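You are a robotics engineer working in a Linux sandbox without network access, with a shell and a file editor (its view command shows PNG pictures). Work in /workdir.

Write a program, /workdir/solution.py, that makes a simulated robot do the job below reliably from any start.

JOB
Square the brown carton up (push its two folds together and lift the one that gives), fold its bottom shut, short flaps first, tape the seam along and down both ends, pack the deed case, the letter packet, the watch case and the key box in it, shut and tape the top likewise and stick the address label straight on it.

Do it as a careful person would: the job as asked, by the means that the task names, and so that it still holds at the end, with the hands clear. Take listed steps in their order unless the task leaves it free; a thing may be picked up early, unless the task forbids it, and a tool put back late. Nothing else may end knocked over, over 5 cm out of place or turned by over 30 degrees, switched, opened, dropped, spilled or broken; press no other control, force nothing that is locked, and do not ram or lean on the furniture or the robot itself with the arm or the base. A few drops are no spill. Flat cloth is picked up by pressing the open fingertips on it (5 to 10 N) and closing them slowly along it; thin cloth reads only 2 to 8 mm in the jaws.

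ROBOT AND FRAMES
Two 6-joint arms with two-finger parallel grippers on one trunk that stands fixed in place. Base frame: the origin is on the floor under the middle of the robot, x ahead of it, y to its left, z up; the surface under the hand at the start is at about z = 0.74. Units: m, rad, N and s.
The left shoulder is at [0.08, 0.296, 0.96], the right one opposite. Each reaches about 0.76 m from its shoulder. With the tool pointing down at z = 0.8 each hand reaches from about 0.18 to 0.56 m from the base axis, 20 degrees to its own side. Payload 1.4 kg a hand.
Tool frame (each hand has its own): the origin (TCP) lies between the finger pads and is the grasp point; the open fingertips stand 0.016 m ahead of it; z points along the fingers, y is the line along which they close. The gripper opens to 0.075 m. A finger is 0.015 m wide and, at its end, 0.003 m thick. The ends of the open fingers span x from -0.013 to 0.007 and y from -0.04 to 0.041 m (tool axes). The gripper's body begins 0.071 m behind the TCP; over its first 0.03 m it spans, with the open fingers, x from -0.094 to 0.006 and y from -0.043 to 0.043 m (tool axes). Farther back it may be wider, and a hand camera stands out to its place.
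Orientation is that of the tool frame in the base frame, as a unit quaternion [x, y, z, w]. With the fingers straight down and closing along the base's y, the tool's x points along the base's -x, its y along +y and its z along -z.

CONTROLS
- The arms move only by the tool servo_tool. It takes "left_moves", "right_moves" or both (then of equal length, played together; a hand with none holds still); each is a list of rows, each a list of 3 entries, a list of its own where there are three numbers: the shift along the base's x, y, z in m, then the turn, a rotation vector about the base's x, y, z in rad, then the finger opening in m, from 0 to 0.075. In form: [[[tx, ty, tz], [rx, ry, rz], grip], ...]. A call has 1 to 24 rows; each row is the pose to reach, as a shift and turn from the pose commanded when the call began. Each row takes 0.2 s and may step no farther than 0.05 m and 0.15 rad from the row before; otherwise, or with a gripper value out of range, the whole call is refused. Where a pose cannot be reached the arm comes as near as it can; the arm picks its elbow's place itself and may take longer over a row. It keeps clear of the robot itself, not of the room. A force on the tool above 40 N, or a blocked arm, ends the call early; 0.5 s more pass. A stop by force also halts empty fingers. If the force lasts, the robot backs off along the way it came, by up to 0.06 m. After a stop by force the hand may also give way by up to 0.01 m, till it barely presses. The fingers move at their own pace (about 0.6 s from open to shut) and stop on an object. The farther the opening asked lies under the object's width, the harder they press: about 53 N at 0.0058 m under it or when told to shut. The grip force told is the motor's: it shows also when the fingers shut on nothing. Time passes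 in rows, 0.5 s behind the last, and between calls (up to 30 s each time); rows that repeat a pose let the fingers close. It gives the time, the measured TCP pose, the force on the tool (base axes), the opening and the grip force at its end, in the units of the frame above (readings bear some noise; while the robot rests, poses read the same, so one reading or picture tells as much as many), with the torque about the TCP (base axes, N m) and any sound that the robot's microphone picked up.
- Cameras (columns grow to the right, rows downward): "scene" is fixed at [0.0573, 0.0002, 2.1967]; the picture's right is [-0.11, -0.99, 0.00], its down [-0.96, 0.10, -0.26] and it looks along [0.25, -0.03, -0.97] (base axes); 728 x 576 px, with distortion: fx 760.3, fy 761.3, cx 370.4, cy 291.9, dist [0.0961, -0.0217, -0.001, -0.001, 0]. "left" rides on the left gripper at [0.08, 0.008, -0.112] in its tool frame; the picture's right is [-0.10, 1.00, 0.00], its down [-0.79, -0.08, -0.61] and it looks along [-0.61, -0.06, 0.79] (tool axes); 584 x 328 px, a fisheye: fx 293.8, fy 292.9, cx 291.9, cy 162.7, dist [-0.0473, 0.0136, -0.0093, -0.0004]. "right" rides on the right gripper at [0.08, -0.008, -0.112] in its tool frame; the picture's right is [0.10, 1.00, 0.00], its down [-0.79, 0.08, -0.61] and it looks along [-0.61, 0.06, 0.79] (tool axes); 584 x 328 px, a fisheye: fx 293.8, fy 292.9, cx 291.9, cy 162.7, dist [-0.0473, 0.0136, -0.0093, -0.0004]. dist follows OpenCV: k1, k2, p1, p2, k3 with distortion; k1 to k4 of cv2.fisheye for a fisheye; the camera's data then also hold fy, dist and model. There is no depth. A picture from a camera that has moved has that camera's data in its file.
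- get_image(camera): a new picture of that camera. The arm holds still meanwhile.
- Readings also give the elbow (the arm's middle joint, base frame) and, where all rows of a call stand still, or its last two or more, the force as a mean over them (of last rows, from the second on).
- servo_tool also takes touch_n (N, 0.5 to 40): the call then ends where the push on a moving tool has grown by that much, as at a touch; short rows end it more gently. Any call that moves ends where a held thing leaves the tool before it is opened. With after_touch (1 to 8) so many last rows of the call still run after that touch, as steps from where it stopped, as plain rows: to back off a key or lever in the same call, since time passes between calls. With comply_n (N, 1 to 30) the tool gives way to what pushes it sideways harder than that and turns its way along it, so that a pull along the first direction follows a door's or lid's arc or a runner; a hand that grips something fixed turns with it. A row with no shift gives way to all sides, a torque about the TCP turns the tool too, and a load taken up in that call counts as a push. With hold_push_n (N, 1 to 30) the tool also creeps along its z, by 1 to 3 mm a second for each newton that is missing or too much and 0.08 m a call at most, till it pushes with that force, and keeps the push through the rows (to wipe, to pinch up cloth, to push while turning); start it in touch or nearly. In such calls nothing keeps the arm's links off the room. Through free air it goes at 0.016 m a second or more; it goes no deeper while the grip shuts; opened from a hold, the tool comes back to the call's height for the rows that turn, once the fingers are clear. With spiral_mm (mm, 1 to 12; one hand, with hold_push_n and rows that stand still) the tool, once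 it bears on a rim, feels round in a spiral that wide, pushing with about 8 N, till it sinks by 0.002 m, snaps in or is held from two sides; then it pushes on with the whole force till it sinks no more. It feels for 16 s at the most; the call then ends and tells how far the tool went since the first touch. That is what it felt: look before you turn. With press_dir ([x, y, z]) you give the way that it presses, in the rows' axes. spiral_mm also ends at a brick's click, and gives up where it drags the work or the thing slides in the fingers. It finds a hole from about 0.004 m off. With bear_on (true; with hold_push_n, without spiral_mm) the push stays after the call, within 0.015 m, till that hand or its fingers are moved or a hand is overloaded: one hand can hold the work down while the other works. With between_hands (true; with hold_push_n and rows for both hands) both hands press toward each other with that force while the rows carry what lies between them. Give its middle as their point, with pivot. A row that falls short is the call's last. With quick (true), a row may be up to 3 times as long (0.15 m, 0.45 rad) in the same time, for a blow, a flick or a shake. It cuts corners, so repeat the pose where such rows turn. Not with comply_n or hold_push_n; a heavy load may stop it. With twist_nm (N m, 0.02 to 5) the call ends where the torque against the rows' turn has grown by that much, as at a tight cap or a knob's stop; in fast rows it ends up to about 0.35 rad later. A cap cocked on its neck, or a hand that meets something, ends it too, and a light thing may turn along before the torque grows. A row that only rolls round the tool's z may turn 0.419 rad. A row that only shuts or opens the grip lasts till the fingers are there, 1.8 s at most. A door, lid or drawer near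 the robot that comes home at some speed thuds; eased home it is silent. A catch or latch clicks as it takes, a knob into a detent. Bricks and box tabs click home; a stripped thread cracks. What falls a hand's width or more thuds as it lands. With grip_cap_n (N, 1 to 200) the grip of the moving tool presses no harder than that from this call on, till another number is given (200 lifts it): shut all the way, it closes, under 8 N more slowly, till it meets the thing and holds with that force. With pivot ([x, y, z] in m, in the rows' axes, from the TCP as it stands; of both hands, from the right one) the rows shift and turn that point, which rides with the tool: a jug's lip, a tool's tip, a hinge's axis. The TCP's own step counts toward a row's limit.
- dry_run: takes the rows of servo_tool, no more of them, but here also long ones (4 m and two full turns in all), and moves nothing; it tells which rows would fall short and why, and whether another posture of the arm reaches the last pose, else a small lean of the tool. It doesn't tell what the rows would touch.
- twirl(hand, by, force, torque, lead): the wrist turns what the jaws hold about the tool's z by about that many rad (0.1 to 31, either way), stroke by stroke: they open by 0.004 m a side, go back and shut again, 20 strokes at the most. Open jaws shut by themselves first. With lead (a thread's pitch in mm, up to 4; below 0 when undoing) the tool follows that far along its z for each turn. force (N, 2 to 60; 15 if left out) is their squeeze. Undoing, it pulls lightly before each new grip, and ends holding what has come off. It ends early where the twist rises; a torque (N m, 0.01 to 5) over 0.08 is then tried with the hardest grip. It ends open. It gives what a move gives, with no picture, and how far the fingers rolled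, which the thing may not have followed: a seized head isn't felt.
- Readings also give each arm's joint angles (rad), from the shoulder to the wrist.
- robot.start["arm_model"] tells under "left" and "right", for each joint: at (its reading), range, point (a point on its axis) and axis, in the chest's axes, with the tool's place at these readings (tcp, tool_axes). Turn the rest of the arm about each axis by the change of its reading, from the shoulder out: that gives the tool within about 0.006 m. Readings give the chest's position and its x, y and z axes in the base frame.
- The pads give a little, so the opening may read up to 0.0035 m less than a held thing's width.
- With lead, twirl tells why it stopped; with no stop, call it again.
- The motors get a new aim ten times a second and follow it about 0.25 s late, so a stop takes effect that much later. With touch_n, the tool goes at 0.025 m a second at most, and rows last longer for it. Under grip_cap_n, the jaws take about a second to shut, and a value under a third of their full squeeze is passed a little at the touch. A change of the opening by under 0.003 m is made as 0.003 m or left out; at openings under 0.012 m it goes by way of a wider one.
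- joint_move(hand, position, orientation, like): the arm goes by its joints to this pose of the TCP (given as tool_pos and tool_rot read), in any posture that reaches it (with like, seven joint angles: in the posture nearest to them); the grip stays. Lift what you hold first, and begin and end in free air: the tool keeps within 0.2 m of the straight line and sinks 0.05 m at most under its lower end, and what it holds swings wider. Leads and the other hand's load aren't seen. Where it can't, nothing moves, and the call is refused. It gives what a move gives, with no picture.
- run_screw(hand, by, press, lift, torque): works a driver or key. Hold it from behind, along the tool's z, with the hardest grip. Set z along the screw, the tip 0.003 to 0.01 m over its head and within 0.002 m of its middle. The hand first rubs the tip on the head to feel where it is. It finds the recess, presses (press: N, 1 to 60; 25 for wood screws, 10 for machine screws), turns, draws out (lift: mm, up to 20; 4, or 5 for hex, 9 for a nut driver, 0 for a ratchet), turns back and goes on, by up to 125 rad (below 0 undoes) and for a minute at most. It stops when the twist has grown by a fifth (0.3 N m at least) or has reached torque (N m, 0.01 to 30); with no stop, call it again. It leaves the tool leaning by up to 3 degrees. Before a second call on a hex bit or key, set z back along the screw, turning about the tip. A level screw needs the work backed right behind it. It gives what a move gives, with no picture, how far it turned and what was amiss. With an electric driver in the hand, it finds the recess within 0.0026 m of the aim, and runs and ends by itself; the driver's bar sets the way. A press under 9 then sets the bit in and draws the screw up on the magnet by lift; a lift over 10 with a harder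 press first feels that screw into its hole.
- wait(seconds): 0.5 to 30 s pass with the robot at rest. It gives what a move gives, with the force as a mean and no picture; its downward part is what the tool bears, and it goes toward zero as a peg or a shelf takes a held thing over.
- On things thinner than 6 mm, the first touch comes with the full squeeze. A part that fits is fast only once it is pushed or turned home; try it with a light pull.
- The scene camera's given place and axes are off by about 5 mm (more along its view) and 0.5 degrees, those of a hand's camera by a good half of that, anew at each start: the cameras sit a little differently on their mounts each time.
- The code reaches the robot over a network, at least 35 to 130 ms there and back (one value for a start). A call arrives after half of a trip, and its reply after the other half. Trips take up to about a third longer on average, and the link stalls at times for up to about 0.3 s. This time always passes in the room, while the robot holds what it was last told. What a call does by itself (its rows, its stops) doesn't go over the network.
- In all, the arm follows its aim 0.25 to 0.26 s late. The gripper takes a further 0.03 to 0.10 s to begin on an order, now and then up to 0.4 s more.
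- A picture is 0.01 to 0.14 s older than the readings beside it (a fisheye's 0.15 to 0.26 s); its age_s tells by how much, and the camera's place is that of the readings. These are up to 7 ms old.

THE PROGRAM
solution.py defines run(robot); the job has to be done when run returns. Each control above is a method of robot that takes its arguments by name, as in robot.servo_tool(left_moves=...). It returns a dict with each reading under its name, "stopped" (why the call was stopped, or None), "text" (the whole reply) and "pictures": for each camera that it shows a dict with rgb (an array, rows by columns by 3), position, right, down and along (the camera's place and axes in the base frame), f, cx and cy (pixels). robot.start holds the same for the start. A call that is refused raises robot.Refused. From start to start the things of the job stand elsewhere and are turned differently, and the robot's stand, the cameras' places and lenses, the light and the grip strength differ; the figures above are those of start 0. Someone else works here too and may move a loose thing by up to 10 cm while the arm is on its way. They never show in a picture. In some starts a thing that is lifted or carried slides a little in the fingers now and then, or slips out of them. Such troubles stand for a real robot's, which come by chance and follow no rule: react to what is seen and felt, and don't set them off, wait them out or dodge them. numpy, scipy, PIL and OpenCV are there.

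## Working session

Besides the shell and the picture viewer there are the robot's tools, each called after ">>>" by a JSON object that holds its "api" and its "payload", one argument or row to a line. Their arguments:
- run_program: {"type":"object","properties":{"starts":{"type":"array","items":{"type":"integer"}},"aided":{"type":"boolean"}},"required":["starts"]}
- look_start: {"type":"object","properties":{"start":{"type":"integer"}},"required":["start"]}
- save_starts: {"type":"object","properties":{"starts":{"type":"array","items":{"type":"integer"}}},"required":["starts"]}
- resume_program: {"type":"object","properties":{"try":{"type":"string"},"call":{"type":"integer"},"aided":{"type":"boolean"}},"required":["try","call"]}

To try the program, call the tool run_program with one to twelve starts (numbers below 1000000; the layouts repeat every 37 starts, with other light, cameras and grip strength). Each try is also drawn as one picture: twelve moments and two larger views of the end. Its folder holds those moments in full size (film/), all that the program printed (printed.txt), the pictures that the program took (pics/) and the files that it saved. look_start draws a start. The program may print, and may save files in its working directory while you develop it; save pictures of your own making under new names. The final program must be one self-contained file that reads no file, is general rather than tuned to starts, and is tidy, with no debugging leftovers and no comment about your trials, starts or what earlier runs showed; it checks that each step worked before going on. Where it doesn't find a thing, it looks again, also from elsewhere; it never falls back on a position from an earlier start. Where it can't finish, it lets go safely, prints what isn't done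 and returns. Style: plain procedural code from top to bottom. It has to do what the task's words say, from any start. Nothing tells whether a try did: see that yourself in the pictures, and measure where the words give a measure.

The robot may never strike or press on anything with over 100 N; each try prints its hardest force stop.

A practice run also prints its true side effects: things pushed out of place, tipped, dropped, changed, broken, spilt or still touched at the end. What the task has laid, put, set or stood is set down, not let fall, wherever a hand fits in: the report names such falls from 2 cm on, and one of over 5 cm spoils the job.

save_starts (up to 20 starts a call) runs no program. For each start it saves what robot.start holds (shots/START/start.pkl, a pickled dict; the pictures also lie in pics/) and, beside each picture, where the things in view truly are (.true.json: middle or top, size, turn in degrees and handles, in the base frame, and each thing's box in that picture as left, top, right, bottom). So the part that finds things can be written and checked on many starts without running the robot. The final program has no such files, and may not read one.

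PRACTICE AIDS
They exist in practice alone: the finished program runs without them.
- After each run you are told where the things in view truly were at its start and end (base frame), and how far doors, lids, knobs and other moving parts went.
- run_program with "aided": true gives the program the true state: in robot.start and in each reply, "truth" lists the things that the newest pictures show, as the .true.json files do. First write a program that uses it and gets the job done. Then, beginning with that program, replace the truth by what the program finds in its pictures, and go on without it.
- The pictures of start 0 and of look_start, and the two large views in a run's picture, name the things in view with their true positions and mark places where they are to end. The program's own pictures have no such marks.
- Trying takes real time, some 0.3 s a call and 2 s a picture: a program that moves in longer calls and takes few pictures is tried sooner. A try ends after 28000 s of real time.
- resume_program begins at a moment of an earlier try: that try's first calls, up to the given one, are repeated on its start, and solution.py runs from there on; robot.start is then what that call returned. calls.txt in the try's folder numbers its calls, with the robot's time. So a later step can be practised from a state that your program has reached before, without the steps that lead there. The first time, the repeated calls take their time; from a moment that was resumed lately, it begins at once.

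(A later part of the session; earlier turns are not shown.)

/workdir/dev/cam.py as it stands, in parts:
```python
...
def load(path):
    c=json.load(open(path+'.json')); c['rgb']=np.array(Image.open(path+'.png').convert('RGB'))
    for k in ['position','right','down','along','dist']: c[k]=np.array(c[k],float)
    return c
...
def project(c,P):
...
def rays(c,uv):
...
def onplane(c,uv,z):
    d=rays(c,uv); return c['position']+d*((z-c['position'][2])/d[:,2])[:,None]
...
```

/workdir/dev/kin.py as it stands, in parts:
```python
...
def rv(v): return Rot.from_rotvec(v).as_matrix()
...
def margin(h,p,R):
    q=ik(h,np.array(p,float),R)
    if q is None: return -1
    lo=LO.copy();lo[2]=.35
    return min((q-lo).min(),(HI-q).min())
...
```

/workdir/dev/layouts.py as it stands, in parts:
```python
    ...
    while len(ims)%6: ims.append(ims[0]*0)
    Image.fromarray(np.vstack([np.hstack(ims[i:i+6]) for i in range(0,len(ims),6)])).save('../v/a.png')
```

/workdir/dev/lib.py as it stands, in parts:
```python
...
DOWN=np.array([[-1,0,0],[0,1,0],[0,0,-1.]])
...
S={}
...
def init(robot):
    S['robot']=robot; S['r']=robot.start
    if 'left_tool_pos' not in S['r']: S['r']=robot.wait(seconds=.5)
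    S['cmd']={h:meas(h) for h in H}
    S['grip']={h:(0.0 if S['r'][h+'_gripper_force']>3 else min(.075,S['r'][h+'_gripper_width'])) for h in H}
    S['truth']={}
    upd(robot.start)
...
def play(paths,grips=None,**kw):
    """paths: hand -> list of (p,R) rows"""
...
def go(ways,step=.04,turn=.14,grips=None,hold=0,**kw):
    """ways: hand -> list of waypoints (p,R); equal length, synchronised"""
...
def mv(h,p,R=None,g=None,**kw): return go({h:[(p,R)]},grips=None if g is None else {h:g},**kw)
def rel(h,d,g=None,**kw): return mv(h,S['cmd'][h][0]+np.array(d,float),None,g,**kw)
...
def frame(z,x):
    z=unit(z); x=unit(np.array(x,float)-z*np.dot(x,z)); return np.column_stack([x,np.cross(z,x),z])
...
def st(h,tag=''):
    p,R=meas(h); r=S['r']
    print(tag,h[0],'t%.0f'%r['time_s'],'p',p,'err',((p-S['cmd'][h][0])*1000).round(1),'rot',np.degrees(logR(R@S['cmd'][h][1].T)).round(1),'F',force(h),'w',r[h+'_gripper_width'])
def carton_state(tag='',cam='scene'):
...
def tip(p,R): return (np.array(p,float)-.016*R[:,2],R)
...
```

>>> {"api": "run_program", "payload": {
  "starts": [35],
  "aided": true
}}

```text
start 35: the program ran to its end; ended at 23 s after 24 calls; force stops 0; side effects: cp carton left is still touched; picture: runs/010_start35/film.png
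truly, at the start (base frame, m): deed case middle [0.458, -0.566, 0.758], turned 143.0 degrees; brown carton inside top [0.38, -0.01, 0.823], turned -90.0 degrees; letter packet middle [0.309, 0.277, 0.752], turned -116.0 degrees; watch case middle [0.428, 0.403, 0.756], turned -21.0 degrees; key box middle [0.417, 0.224, 0.753], turned -23.0 degrees; address label middle [0.54, 0.23, 0.815], turned -90.0 degrees; brown carton left bottom flap middle [0.338, 0.03, 0.748], turned to 0.0 degrees (shut 90.0, open 0.0); red tape gun middle [0.454, -0.398, 0.769], turned 5.0 degrees; brown carton front bottom flap middle [0.334, -0.01, 0.742], turned to 0.0 degrees (shut 90.0, open 0.0); brown carton left wall middle [0.425, 0.03, 0.748], turned to 2.0 degrees (shut 90.0, open 0.0); brown carton right bottom flap middle [0.338, -0.21, 0.745], turned to -0.0 degrees (shut 90.0, open 0.0); brown carton left top flap middle [0.512, 0.03, 0.748], turned to 0.0 degrees (shut 90.0, open 0.0); label feeder middle [0.566, 0.23, 0.777], turned -90.0 degrees; brown carton back bottom flap middle [0.334, -0.17, 0.751], turned to 0.0 degrees (shut 90.0, open 0.0); brown carton front top flap middle [0.516, -0.01, 0.742], turned to 0.0 degrees (shut 90.0, open 0.0); brown carton back wall middle [0.425, -0.17, 0.751], turned to 178.0 degrees (shut 90.0, open 0.0)
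truly, at the end (base frame, m): brown carton middle [0.426, -0.009, 0.742], turned -90.0 degrees; deed case middle [0.458, -0.566, 0.758], turned 143.0 degrees; brown carton inside top [0.381, -0.009, 0.824], turned -90.0 degrees; letter packet middle [0.309, 0.277, 0.752], turned -116.0 degrees; watch case middle [0.428, 0.403, 0.756], turned -21.0 degrees; key box middle [0.417, 0.224, 0.753], turned -23.0 degrees; address label middle [0.542, 0.233, 0.815], turned -91.0 degrees; brown carton left wall middle [0.426, 0.046, 0.791], turned to 35.0 degrees (shut 90.0, open 0.0); brown carton left bottom flap middle [0.338, 0.047, 0.791], turned to 0.0 degrees (shut 90.0, open 0.0); brown carton back wall middle [0.425, -0.14, 0.837], turned to 145.0 degrees (shut 90.0, open 0.0); brown carton right wall middle [0.424, -0.196, 0.788], turned to 35.0 degrees (shut 90.0, open 0.0); brown carton back bottom flap middle [0.333, -0.14, 0.837], turned to 0.0 degrees (shut 90.0, open 0.0); brown carton left top flap middle [0.513, 0.046, 0.791], turned to 0.0 degrees (shut 90.0, open 0.0); brown carton front bottom flap middle [0.334, -0.008, 0.742], turned to 0.1 degrees (shut 90.0, open 0.0); brown carton right bottom flap middle [0.337, -0.195, 0.788], turned to -0.0 degrees (shut 90.0, open 0.0); brown carton back top flap middle [0.516, -0.141, 0.837], turned to 0.0 degrees (shut 90.0, open 0.0)
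truly, parts that move: brown carton left bottom flap turns from 90 (shut) to 0 (open) degrees: 0 at the start, 0 to 0 on the way, 0 at the end; brown carton front bottom flap turns from 90 (shut) to 0 (open) degrees: 0 at the start, 0 to 0.1 on the way, 0.1 at the end; brown carton left wall turns from 90 (shut) to 0 (open) degrees: 2 at the start, 2 to 101.7 on the way, 35 at the end; brown carton right bottom flap turns from 90 (shut) to 0 (open) degrees: -0 at the start, -0 to -0 on the way, -0 at the end; brown carton left top flap turns from 90 (shut) to 0 (open) degrees: 0 at the start, 0 to 0 on the way, 0 at the end; brown carton back bottom flap turns from 90 (shut) to 0 (open) degrees: 0 at the start, 0 to 0 on the way, 0 at the end; brown carton front top flap turns from 90 (shut) to 0 (open) degrees: 0 at the start, 0 to 0 on the way, 0 at the end; brown carton back wall turns from 90 (shut) to 0 (open) degrees: 178 at the start, 78.3 to 178 on the way, 145 at the end
 r t7 p [ 0.4044 -0.2898  0.7571] err [-0.6 -5.4 -0.7] rot [-1.   0.1  0.2] F [ 0.6 -2.  -1. ] w 0.0
 l t7 p [0.3942 0.1092 0.7589] err [-0.8  5.2  0.9] rot [ 1.5  0.1 -0.6] F [1.  1.3 3. ] w 0.0
pushed babo 0 | bato 0 | bawa 178 | frbo 0 | frto 0 | lebo 0 | leto 0 | lewa 2 | ribo -0
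 r t9 p [ 0.4054 -0.2852  0.7975] err [ 0.4 -8.3 -1.7] rot [-1.9 -0.1  0.4] F [-0.3 -2.1 -0.2] w 0.0
 l t9 p [0.3937 0.1102 0.7591] err [-1.3  6.2  1.1] rot [ 1.8  0.1 -0.6] F [1.  2.  2.5] w 0.0
15 C [0.425, -0.004, 0.754] yaw -89.0 tilt 6 | babo 0 | bawa 178 | frbo 0 | lebo 0 | leto 0 | lewa 2 | ribo -0 | riwa 2
 r t12 p [ 0.4029 -0.2542  0.8675] err [ -2.1 -18.7  -3.5] rot [-5.  0.  1.] F [-0.8 -8.   0.5] w 0.0
 l t12 p [0.3915 0.1222 0.7588] err [-3.5 17.4  0.8] rot [ 5.   0.4 -0.6] F [2.1 4.9 4.3] w 0.0
45 C [0.422, 0.012, 0.775] yaw -89.0 tilt 16 | babo 0 | bato 0 | bawa 178 | frbo 0 | lebo 0 | leto 0 | lewa 2 | ribo -0 | riwa 2
 r t14 p [ 0.3858 -0.2042  0.9281] err [-19.2 -81.8  10.3] rot [-21.3   3.2   4.1] F [  0.1 -25.4  12.7] w 0.0
 l t14 p [0.3879 0.1396 0.7514] err [-7.1 27.6 -4.5] rot [ 8.3 -2.2 -6.5] F [-7.5  6.8 21.7] w 0.0
90 C [0.415, 0.028, 0.794] yaw -92.0 tilt 26 | babo 0 | bato 0 | bawa 178 | frbo 0 | lebo 0 | leto 0 | lewa 2 | ribo -0 | riwa 2
 r t16 p [ 0.4027 -0.0903  0.9123] err [-2.3 -9.3 -0.1] rot [-2.1  0.2  0.1] F [-1.3 -2.2 -0.7] w 0.0
 l t16 p [0.3955 0.12   0.7503] err [ 0.5  5.9 -4.1] rot [ 2.1 -0.5 -0.2] F [0.5 2.  0. ] w 0.0
105 C [0.427, -0.006, 0.744] yaw -90.0 tilt 1 | babo 0 | bato 0 | bawa 78 | frbo 0 | lebo 0 | leto 0 | lewa 102 | ribo -0 | riwa 102
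released C [0.426, -0.009, 0.742] yaw -90.0 tilt 0 | babo 0 | bato 0 | bawa 145 | frbo 0 | lebo 0 | leto 0 | lewa 35 | ribo -0 | riwa 35
5 s C [0.426, -0.009, 0.742] yaw -90.0 tilt 0 | babo 0 | bato 0 | bawa 145 | frbo 0 | lebo 0 | leto 0 | lewa 35 | ribo -0 | riwa 35
```

```bash
cd /workdir/dev; cat ../runs/010_start35/calls.txt | tail -3; python3 sheet.py 010 scene 4 .9 100,50,620,500; python3 - <<'E'
from lib import *
for az in [0,-.4,-.8,-1.1]:
  for t in [.7,.9]:
    z=np.array([np.sin(t)*np.cos(az),np.sin(t)*np.sin(az),-np.cos(t)])
    for sg in(1,-1):
        R=frame(z,sg*np.cross(Z,z)); print(az,t,sg,round(margin('left',*tip([.31,0.02,.745],R)),2),end=' | ')
  print()
E
```

```text
22 17.4 s get_image
23 23.0 s wait
24 23.1 s get_image
/workdir/runs/010_start35 7 (1872, 810)
0 0.7 1 0.9 | 0 0.7 -1 -0.45 | 0 0.9 1 0.7 | 0 0.9 -1 -0.45 | 
-0.4 0.7 1 0.65 | -0.4 0.7 -1 0.11 | -0.4 0.9 1 0.55 | -0.4 0.9 -1 0.13 | 
-0.8 0.7 1 0.46 | -0.8 0.7 -1 0.44 | -0.8 0.9 1 0.35 | -0.8 0.9 -1 0.32 | 
-1.1 0.7 1 0.33 | -1.1 0.7 -1 0.55 | -1.1 0.9 1 0.3 | -1.1 0.9 -1 0.44 | 
```

View /workdir/v/a.png

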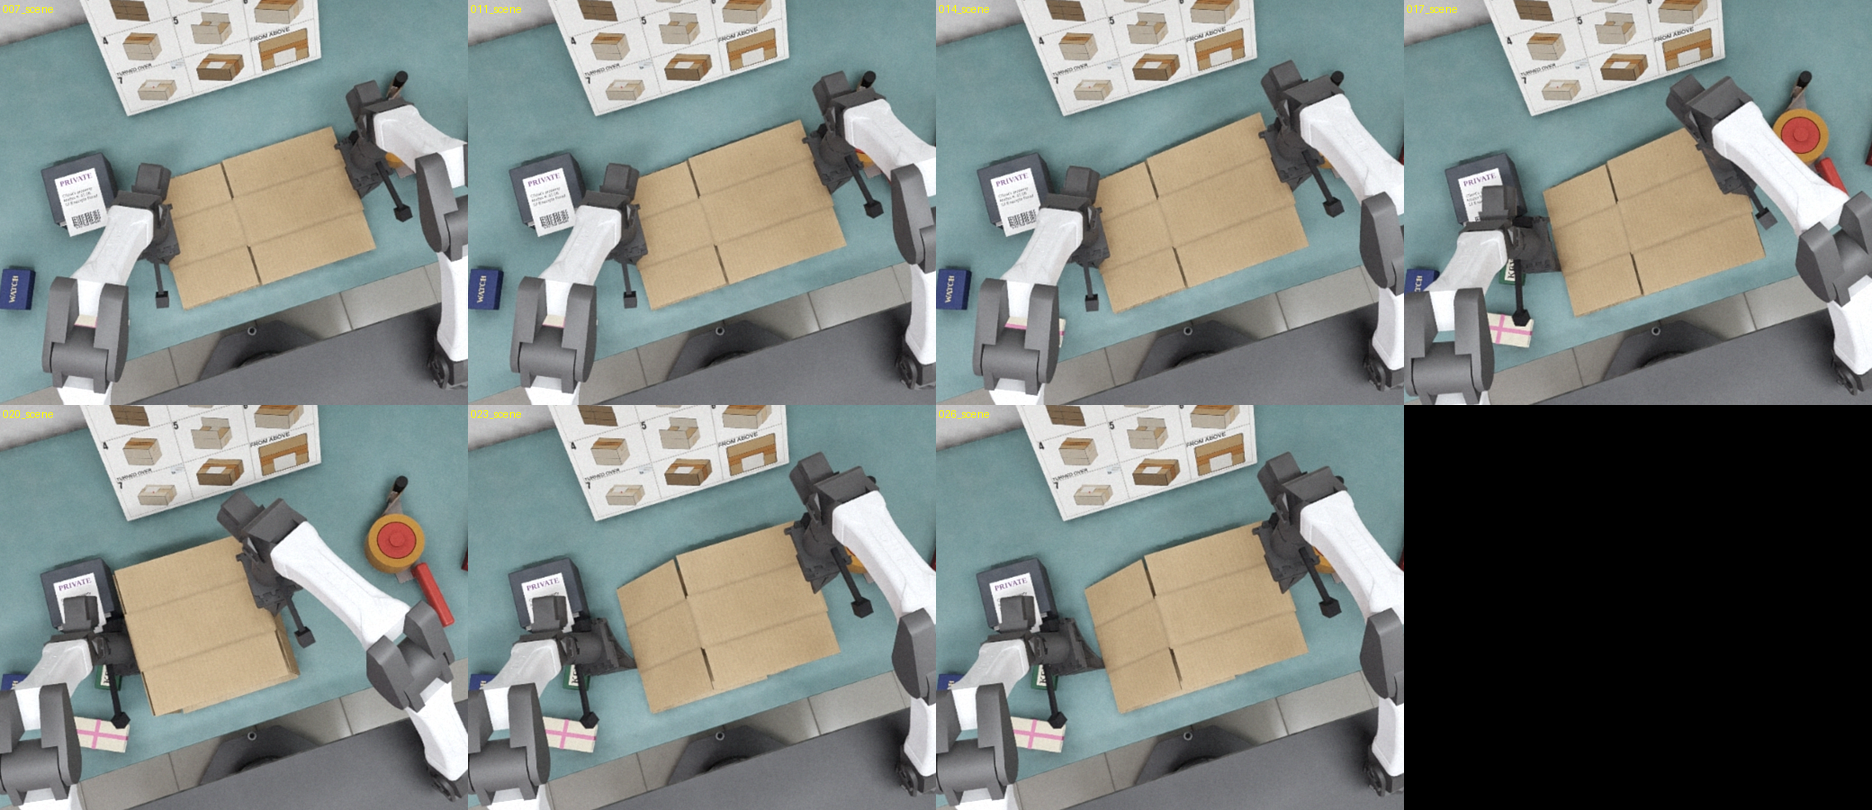

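```bash
cd /workdir/dev; cat > ../solution.py <<'E'
import sys; sys.path.insert(0,'/workdir/dev')
from lib import *
def run(robot):
    init(robot)
    rel('left',[-.02,.02,.12])
    t,az=.85,-.4
    z=np.array([np.sin(t)*np.cos(az),np.sin(t)*np.sin(az),-np.cos(t)]); RL=frame(z,np.cross(Z,z))
    mv('left',*tip([.25,.1,.87],RL)); mv('left',*tip([.27,.02,.77],RL)); mv('left',*tip([.312,.0,.76],RL))
    mv('left',*tip([.312,.0,.728],RL),step=.01); st('left')
    RR=rv([.6,0,0])@DOWN; yh=-.13
    def P(a,yh): a=np.radians(a); return tip([.41,yh-.145*np.cos(a),.743+.145*np.sin(a)],RR)
    def sweep(a0,a1): play({'right':[P(a,yh) for a in np.linspace(a0,a1,int(abs(a1-a0)/8)+2)]})
    mv('right',*tip([.41,-.29,.9],RR)); mv('right',*tip([.41,-.29,.83],RR)); mv('right',*P(28,yh))
    sweep(28,92); st('right'); carton_state('90'); robot.wait(seconds=30); S['r']=robot.wait(seconds=1); st('right'); carton_state('90+30s')
    sweep(92,28); carton_state('rel')
    sweep(28,92)
    go({'left':[(S['cmd']['left'][0]+[0,-.1,0],None)],'right':[(S['cmd']['right'][0]+[0,-.1,0],None)]},step=.015); yh-=.1
    carton_state('shifted')
    for a in (125,150,172):
        sweep(92 if a==125 else 60,a); st('right'); st('left'); carton_state(a)
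        sweep(a,60); carton_state('rel')
    robot.wait(seconds=20); carton_state('20 s')
E
```

```text
(no output)
```

>>> {"api": "resume_program", "payload": {
  "try": "010_start35",
  "call": 23,
  "aided": true
}}

```text
start 35: the program crashed; ended at 76 s after 19 calls; force stops 2, the hardest at 60 N; side effects: none; picture: runs/011_start35/film.png
truly, at the start (base frame, m): deed case middle [0.458, -0.566, 0.758], turned 143.0 degrees; brown carton inside top [0.38, -0.01, 0.823], turned -90.0 degrees; letter packet middle [0.309, 0.277, 0.752], turned -116.0 degrees; watch case middle [0.428, 0.403, 0.756], turned -21.0 degrees; key box middle [0.417, 0.224, 0.753], turned -23.0 degrees; address label middle [0.54, 0.23, 0.815], turned -90.0 degrees; brown carton left bottom flap middle [0.338, 0.03, 0.748], turned to 0.0 degrees (shut 90.0, open 0.0); red tape gun middle [0.454, -0.398, 0.769], turned 5.0 degrees; brown carton front bottom flap middle [0.334, -0.01, 0.742], turned to 0.0 degrees (shut 90.0, open 0.0); brown carton left wall middle [0.425, 0.03, 0.748], turned to 2.0 degrees (shut 90.0, open 0.0); brown carton right bottom flap middle [0.338, -0.21, 0.745], turned to -0.0 degrees (shut 90.0, open 0.0); brown carton left top flap middle [0.512, 0.03, 0.748], turned to 0.0 degrees (shut 90.0, open 0.0); label feeder middle [0.566, 0.23, 0.777], turned -90.0 degrees; brown carton back bottom flap middle [0.334, -0.17, 0.751], turned to 0.0 degrees (shut 90.0, open 0.0); brown carton front top flap middle [0.516, -0.01, 0.742], turned to 0.0 degrees (shut 90.0, open 0.0); brown carton back wall middle [0.425, -0.17, 0.751], turned to 178.0 degrees (shut 90.0, open 0.0)
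truly, at the end (base frame, m): brown carton middle [0.428, 0.054, 0.742], turned -91.0 degrees; deed case middle [0.458, -0.566, 0.758], turned 143.0 degrees; brown carton inside top [0.384, 0.055, 0.823], turned -91.0 degrees; letter packet middle [0.309, 0.277, 0.752], turned -116.0 degrees; watch case middle [0.428, 0.403, 0.756], turned -21.0 degrees; key box middle [0.417, 0.224, 0.753], turned -23.0 degrees; address label middle [0.542, 0.233, 0.815], turned -91.0 degrees; brown carton back wall middle [0.426, -0.076, 0.838], turned to 144.7 degrees (shut 90.0, open 0.0); brown carton left bottom flap middle [0.342, 0.112, 0.792], turned to 0.0 degrees (shut 90.0, open 0.0); brown carton right wall middle [0.424, -0.132, 0.788], turned to 35.3 degrees (shut 90.0, open 0.0); brown carton back bottom flap middle [0.334, -0.075, 0.838], turned to 0.0 degrees (shut 90.0, open 0.0); brown carton front bottom flap middle [0.337, 0.056, 0.742], turned to 0.1 degrees (shut 90.0, open 0.0); brown carton right bottom flap middle [0.337, -0.13, 0.788], turned to -0.0 degrees (shut 90.0, open 0.0); brown carton back top flap middle [0.517, -0.078, 0.838], turned to 0.0 degrees (shut 90.0, open 0.0); brown carton right top flap middle [0.512, -0.134, 0.788], turned to -0.0 degrees (shut 90.0, open 0.0); brown carton left wall middle [0.429, 0.11, 0.792], turned to 35.3 degrees (shut 90.0, open 0.0)
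truly, parts that move: brown carton left bottom flap turns from 90 (shut) to 0 (open) degrees: 0 at the start, 0 to 0 on the way, 0 at the end; brown carton front bottom flap turns from 90 (shut) to 0 (open) degrees: 0 at the start, 0 to 0.1 on the way, 0.1 at the end; brown carton left wall turns from 90 (shut) to 0 (open) degrees: 2 at the start, 2 to 101.7 on the way, 35.3 at the end; brown carton right bottom flap turns from 90 (shut) to 0 (open) degrees: -0 at the start, -0 to -0 on the way, -0 at the end; brown carton left top flap turns from 90 (shut) to 0 (open) degrees: 0 at the start, 0 to 0.3 on the way, 0.3 at the end; brown carton back bottom flap turns from 90 (shut) to 0 (open) degrees: 0 at the start, 0 to 0 on the way, 0 at the end; brown carton front top flap turns from 90 (shut) to 0 (open) degrees: 0 at the start, 0 to 0.4 on the way, 0.4 at the end; brown carton back wall turns from 90 (shut) to 0 (open) degrees: 178 at the start, 78.3 to 178 on the way, 144.7 at the end
 hardest at 60 N']
   NOTE ["left hand out of reach, approached as far as the arm can: row 1 (row 1: the arm would meet the robot's body; short by 0.01 m and 0.0 rad)", 'stops so far: 1, the hardest at 60 N']
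 l t31 p [0.2481 0.0701 0.8472] err [0. 0. 0.] rot [0. 0. 0.] F [-4.5 12.8 23.2] w 0.0
   NOTE ['stops so far: 1, the hardest at 60 N']
   NOTE ['stops so far: 1, the hardest at 60 N']
   NOTE ['stops so far: 1, the hardest at 60 N']
   NOTE ['stops so far: 1, the hardest at 60 N']
 r t37 p [ 0.4087 -0.135   0.9004] err [-1.3 -1.  -0.7] rot [-0.4  0.2  0.2] F [-0.8 -1.9 -0.3] w 0.0
90 C [0.428, 0.053, 0.745] yaw -91.0 tilt 1 | babo 0 | bato 0 | bawa 115 | frbo 0 | lebo 0 | lewa 65 | ribo 0 | rito 0 | riwa 65
 r t69 p [ 0.4087 -0.135   0.9005] err [-1.3 -1.  -0.6] rot [-0.4  0.2  0.2] F [-0.5 -0.5 -0.4] w 0.0
90+30s C [0.428, 0.053, 0.745] yaw -91.0 tilt 1 | babo 0 | bato 0 | bawa 115 | frbo 0 | lebo 0 | lewa 65 | ribo -0 | rito -0 | riwa 65
   NOTE ['stops so far: 1, the hardest at 60 N']
rel C [0.428, 0.054, 0.742] yaw -91.0 tilt 0 | babo 0 | bato 0 | bawa 145 | frbo 0 | lebo 0 | lewa 35 | ribo -0 | rito -0
   NOTE ['stops so far: 1, the hardest at 60 N']
   STOP stopped in row 2 (left hand): the force on the tool passed its limit at 40 N (the readings are from after the stop); the commanded pose is now the mea
shifted C [0.428, 0.054, 0.742] yaw -91.0 tilt 0 | babo 0 | bato 0 | bawa 145 | frbo 0 | frto 0 | lebo 0 | leto 0 | lewa 35 | ribo -0
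Traceback (most recent call last):
  File "solution.py", line 20, in run
    sweep(92 if a==125 else 60,a); st('right'); st('left'); carton_state(a)
    ~~~~~^^^^^^^^^^^^^^^^^^^^^^^^
  File "solution.py", line 12, in sweep
    def sweep(a0,a1): play({'right':[P(a,yh) for a in np.linspace(a0,a1,int(abs(a1-a0)/8)+2)]})
                      ~~~~^^^^^^^^^^^^^^^^^^^^^^^^^^^^^^^^^^^^^^^^^^^^^^^^^^^^^^^^^^^^^^^^^^^^^
  File "/workdir/dev/lib.py", line 40, in play
    S['r']=r=S['robot'].servo_tool(**args,**kw)
             ~~~~~~~~~~~~~~~~~~~~~^^^^^^^^^^^^^
Refused: row 1 steps farther than a row can; nothing moved
```

```bash
cd /workdir/dev; head -8 ../runs/011_start35/printed.txt | cut -c1-300;  python3 sheet.py 011 scene 2 1.2 - 0,3
```

```text
   STOP stopped in row 3 (left hand): the force on the tool passed its limit at 60 N (the readings are from after the stop) (hand on the robot's body); the co
   NOTE ["left hand out of reach, approached as far as the arm can: row 1 (row 1: the arm would meet the robot's body; short by 0.032 m and 0.0 rad)", 'stops so far: 1, the hardest at 60 N']
   NOTE ["left hand out of reach, approached as far as the arm can: row 1 (row 1: the arm would meet the robot's body; short by 0.01 m and 0.0 rad)", 'stops so far: 1, the hardest at 60 N']
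 l t31 p [0.2481 0.0701 0.8472] err [0. 0. 0.] rot [0. 0. 0.] F [-4.5 12.8 23.2] w 0.0
   NOTE ['stops so far: 1, the hardest at 60 N']
   NOTE ['stops so far: 1, the hardest at 60 N']
   NOTE ['stops so far: 1, the hardest at 60 N']
   NOTE ['stops so far: 1, the hardest at 60 N']
/workdir/runs/011_start35 2 (1746, 691)
```

View /workdir/v/a.png

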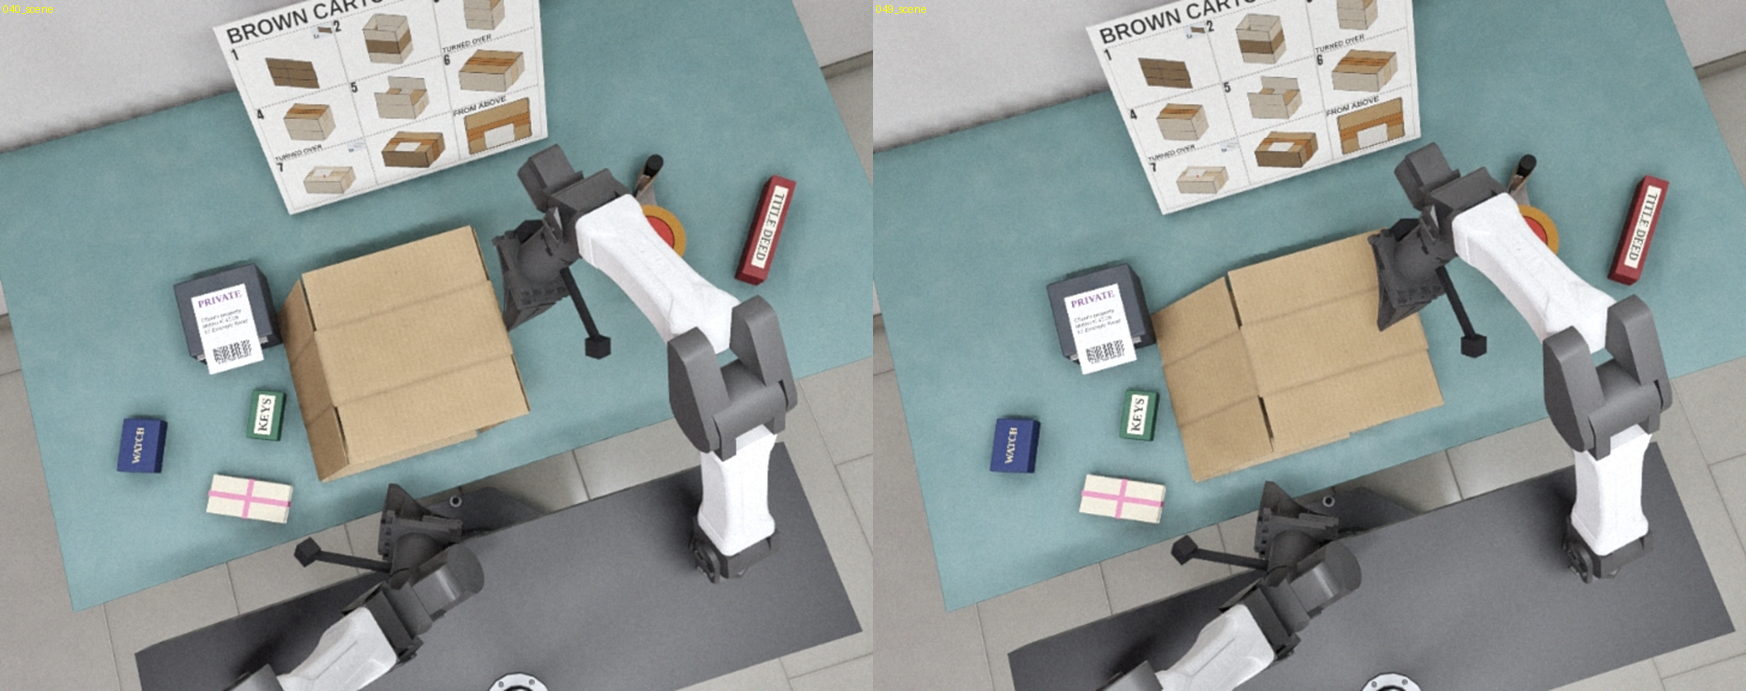

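```bash
cd /workdir/dev; python3 - <<'E'
from cam import *
np.set_printoptions(precision=4,suppress=True)
def tri(obs):
    A=np.zeros((3,3));b=np.zeros(3)
    for c,uv in obs:
        d=rays(c,uv)[0];M=np.eye(3)-np.outer(d,d);A+=M;b+=M@c['position']
    return np.linalg.solve(A,b)
c0=load('../shots/0/pics/000_scene');c35=load('../runs/011_start35/pics/040_scene')
for z in (.84,.86,.88,.9):
    print(z,onplane(c0,np.array([[1224,803],[1283,1097],[222,912]])/2,z)[:,:2].ravel(),onplane(c35,np.array([[783,443],[862,630],[136,654]])/1.2,z)[:,:2].ravel())
c=load('../runs/005_start3/pics/005_left')
print(tri([(c0,[612,401.5]),(c,np.array([338,160])/1.5)]),tri([(c0,[612,401.5]),(c,np.array([340,203])/1.5)]))
# gripper outline, side view: plane y=-0.1, TCP (.3,-.1,.92)
def ony(c,uv,y):
    d=rays(c,uv); return c['position']+d*((y-c['position'][1])/d[:,1])[:,None]
P=ony(c,np.array([[425,183],[440,183],[470,212],[500,245],[558,268],[432,290],[437,325],[477,340],[560,340],[477,390],[345,390]])/1.5,-.1)
print((P-P[0])[:,[0,2]])
for s in range(37):
    c=load(f'../shots/{s}/pics/000_scene'); print(s,c['position'].round(2),round(c['f']),end=' | ')
E
```

```text
0.84 [ 0.1711 -0.4401 -0.0723 -0.44    0.1721  0.4369] [ 0.1599 -0.4506 -0.0831 -0.4497  0.1687  0.4245]
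0.86 [ 0.1694 -0.4336 -0.0704 -0.4335  0.1704  0.4304] [ 0.1611 -0.4421 -0.0773 -0.4412  0.1697  0.4166]
0.88 [ 0.1678 -0.4271 -0.0685 -0.4271  0.1687  0.424 ] [ 0.1623 -0.4336 -0.0716 -0.4328  0.1707  0.4086]
0.9 [ 0.1661 -0.4206 -0.0666 -0.4206  0.167   0.4175] [ 0.1634 -0.4251 -0.0658 -0.4243  0.1717  0.4007]
[ 0.1735 -0.445   0.826 ] [ 0.171  -0.4246  0.8913]
[[ 0.      0.    ]
 [ 0.0092  0.0012]
 [ 0.0251  0.0215]
 [ 0.0409  0.0442]
 [ 0.0762  0.0636]
 [-0.0044  0.0662]
 [-0.0043  0.0884]
 [ 0.0192  0.1015]
 [ 0.0726  0.1103]
 [ 0.0154  0.1349]
 [-0.0695  0.125 ]]
0 [0.06 0.   2.2 ] 760 | 1 [0.25 0.22 1.85] 624 | 2 [0.12 0.15 2.21] 760 | 3 [0.23 0.18 1.88] 673 | 4 [0.27 0.01 1.97] 509 | 5 [0.18 0.08 1.89] 580 | 6 [0.21 0.23 1.83] 706 | 7 [0.22 0.14 1.9 ] 682 | 8 [0.38 0.82 1.67] 571 | 9 [0.28 0.07 1.86] 681 | 10 [0.18 0.04 1.85] 643 | 11 [-0.01  0.22  2.25] 760 | 12 [0.21 0.03 1.98] 531 | 13 [0.16 0.12 1.89] 663 | 14 [ 0.04 -0.46  2.15] 760 | 15 [0.38 0.2  1.85] 563 | 16 [0.   0.15 2.21] 742 | 17 [ 0.01 -0.01  1.89] 568 | 18 [ 0.28 -0.14  1.95] 618 | 19 [0.04 0.42 2.2 ] 700 | 20 [0.14 0.32 1.85] 673 | 21 [0.26 0.32 1.85] 604 | 22 [-0.05  0.19  2.18] 760 | 23 [ 0.27 -0.02  1.95] 496 | 24 [-0.03  1.03  1.56] 760 | 25 [0.23 0.53 1.76] 662 | 26 [ 0.13 -0.18  1.92] 593 | 27 [ 0.33 -0.12  1.86] 553 | 28 [ 0.09 -0.1   1.88] 617 | 29 [ 0.12 -0.27  1.93] 585 | 30 [0.15 0.1  1.92] 547 | 31 [0.21 0.25 1.86] 653 | 32 [0.17 0.26 1.88] 553 | 33 [0.07 0.23 2.17] 760 | 34 [0.14 0.14 1.83] 678 | 35 [0.22 0.   1.9 ] 656 | 36 [0.2  0.22 1.91] 660 | 
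```

```bash
cd /workdir/dev; python3 - <<'E'
from cam import *
ims=[]
for n in ['005','009']:
  c=load(f'../runs/004_start3/pics/{n}_right')
  for z in ([.794] if n=='005' else [.794,.742]):
    a=np.radians(5);res=.0003
    gx,gy=np.meshgrid(np.arange(-.17,.17,res),np.arange(.08,-.08,-res))
    P=np.stack([.504+gx*np.cos(a)-gy*np.sin(a),-.348+gx*np.sin(a)+gy*np.cos(a),gx*0+z],-1)
    uv=project(c,P).astype(np.float32); im=cv2.remap(c['rgb'],uv[...,0],uv[...,1],cv2.INTER_CUBIC)
    im=(255*(im/255)**.7).astype(np.uint8)
    for x in np.arange(-.16,.17,.02):
        u=int((x+.17)/res); cv2.line(im,(u,0),(u,999),(255,255,0),1); cv2.putText(im,'%.0f'%(x*1000),(u+2,12),0,.4,(0,0,0))
    for y in np.arange(-.06,.07,.02):
        u=int((.08-y)/res); cv2.line(im,(0,u),(1999,u),(255,255,0),1); cv2.putText(im,'%.0f'%(y*1000),(2,u-2),0,.4,(0,0,0))
    ims.append(im)
Image.fromarray(np.vstack(ims[:2])).save('../v/a.png')
E
```

```text
(no output)
```

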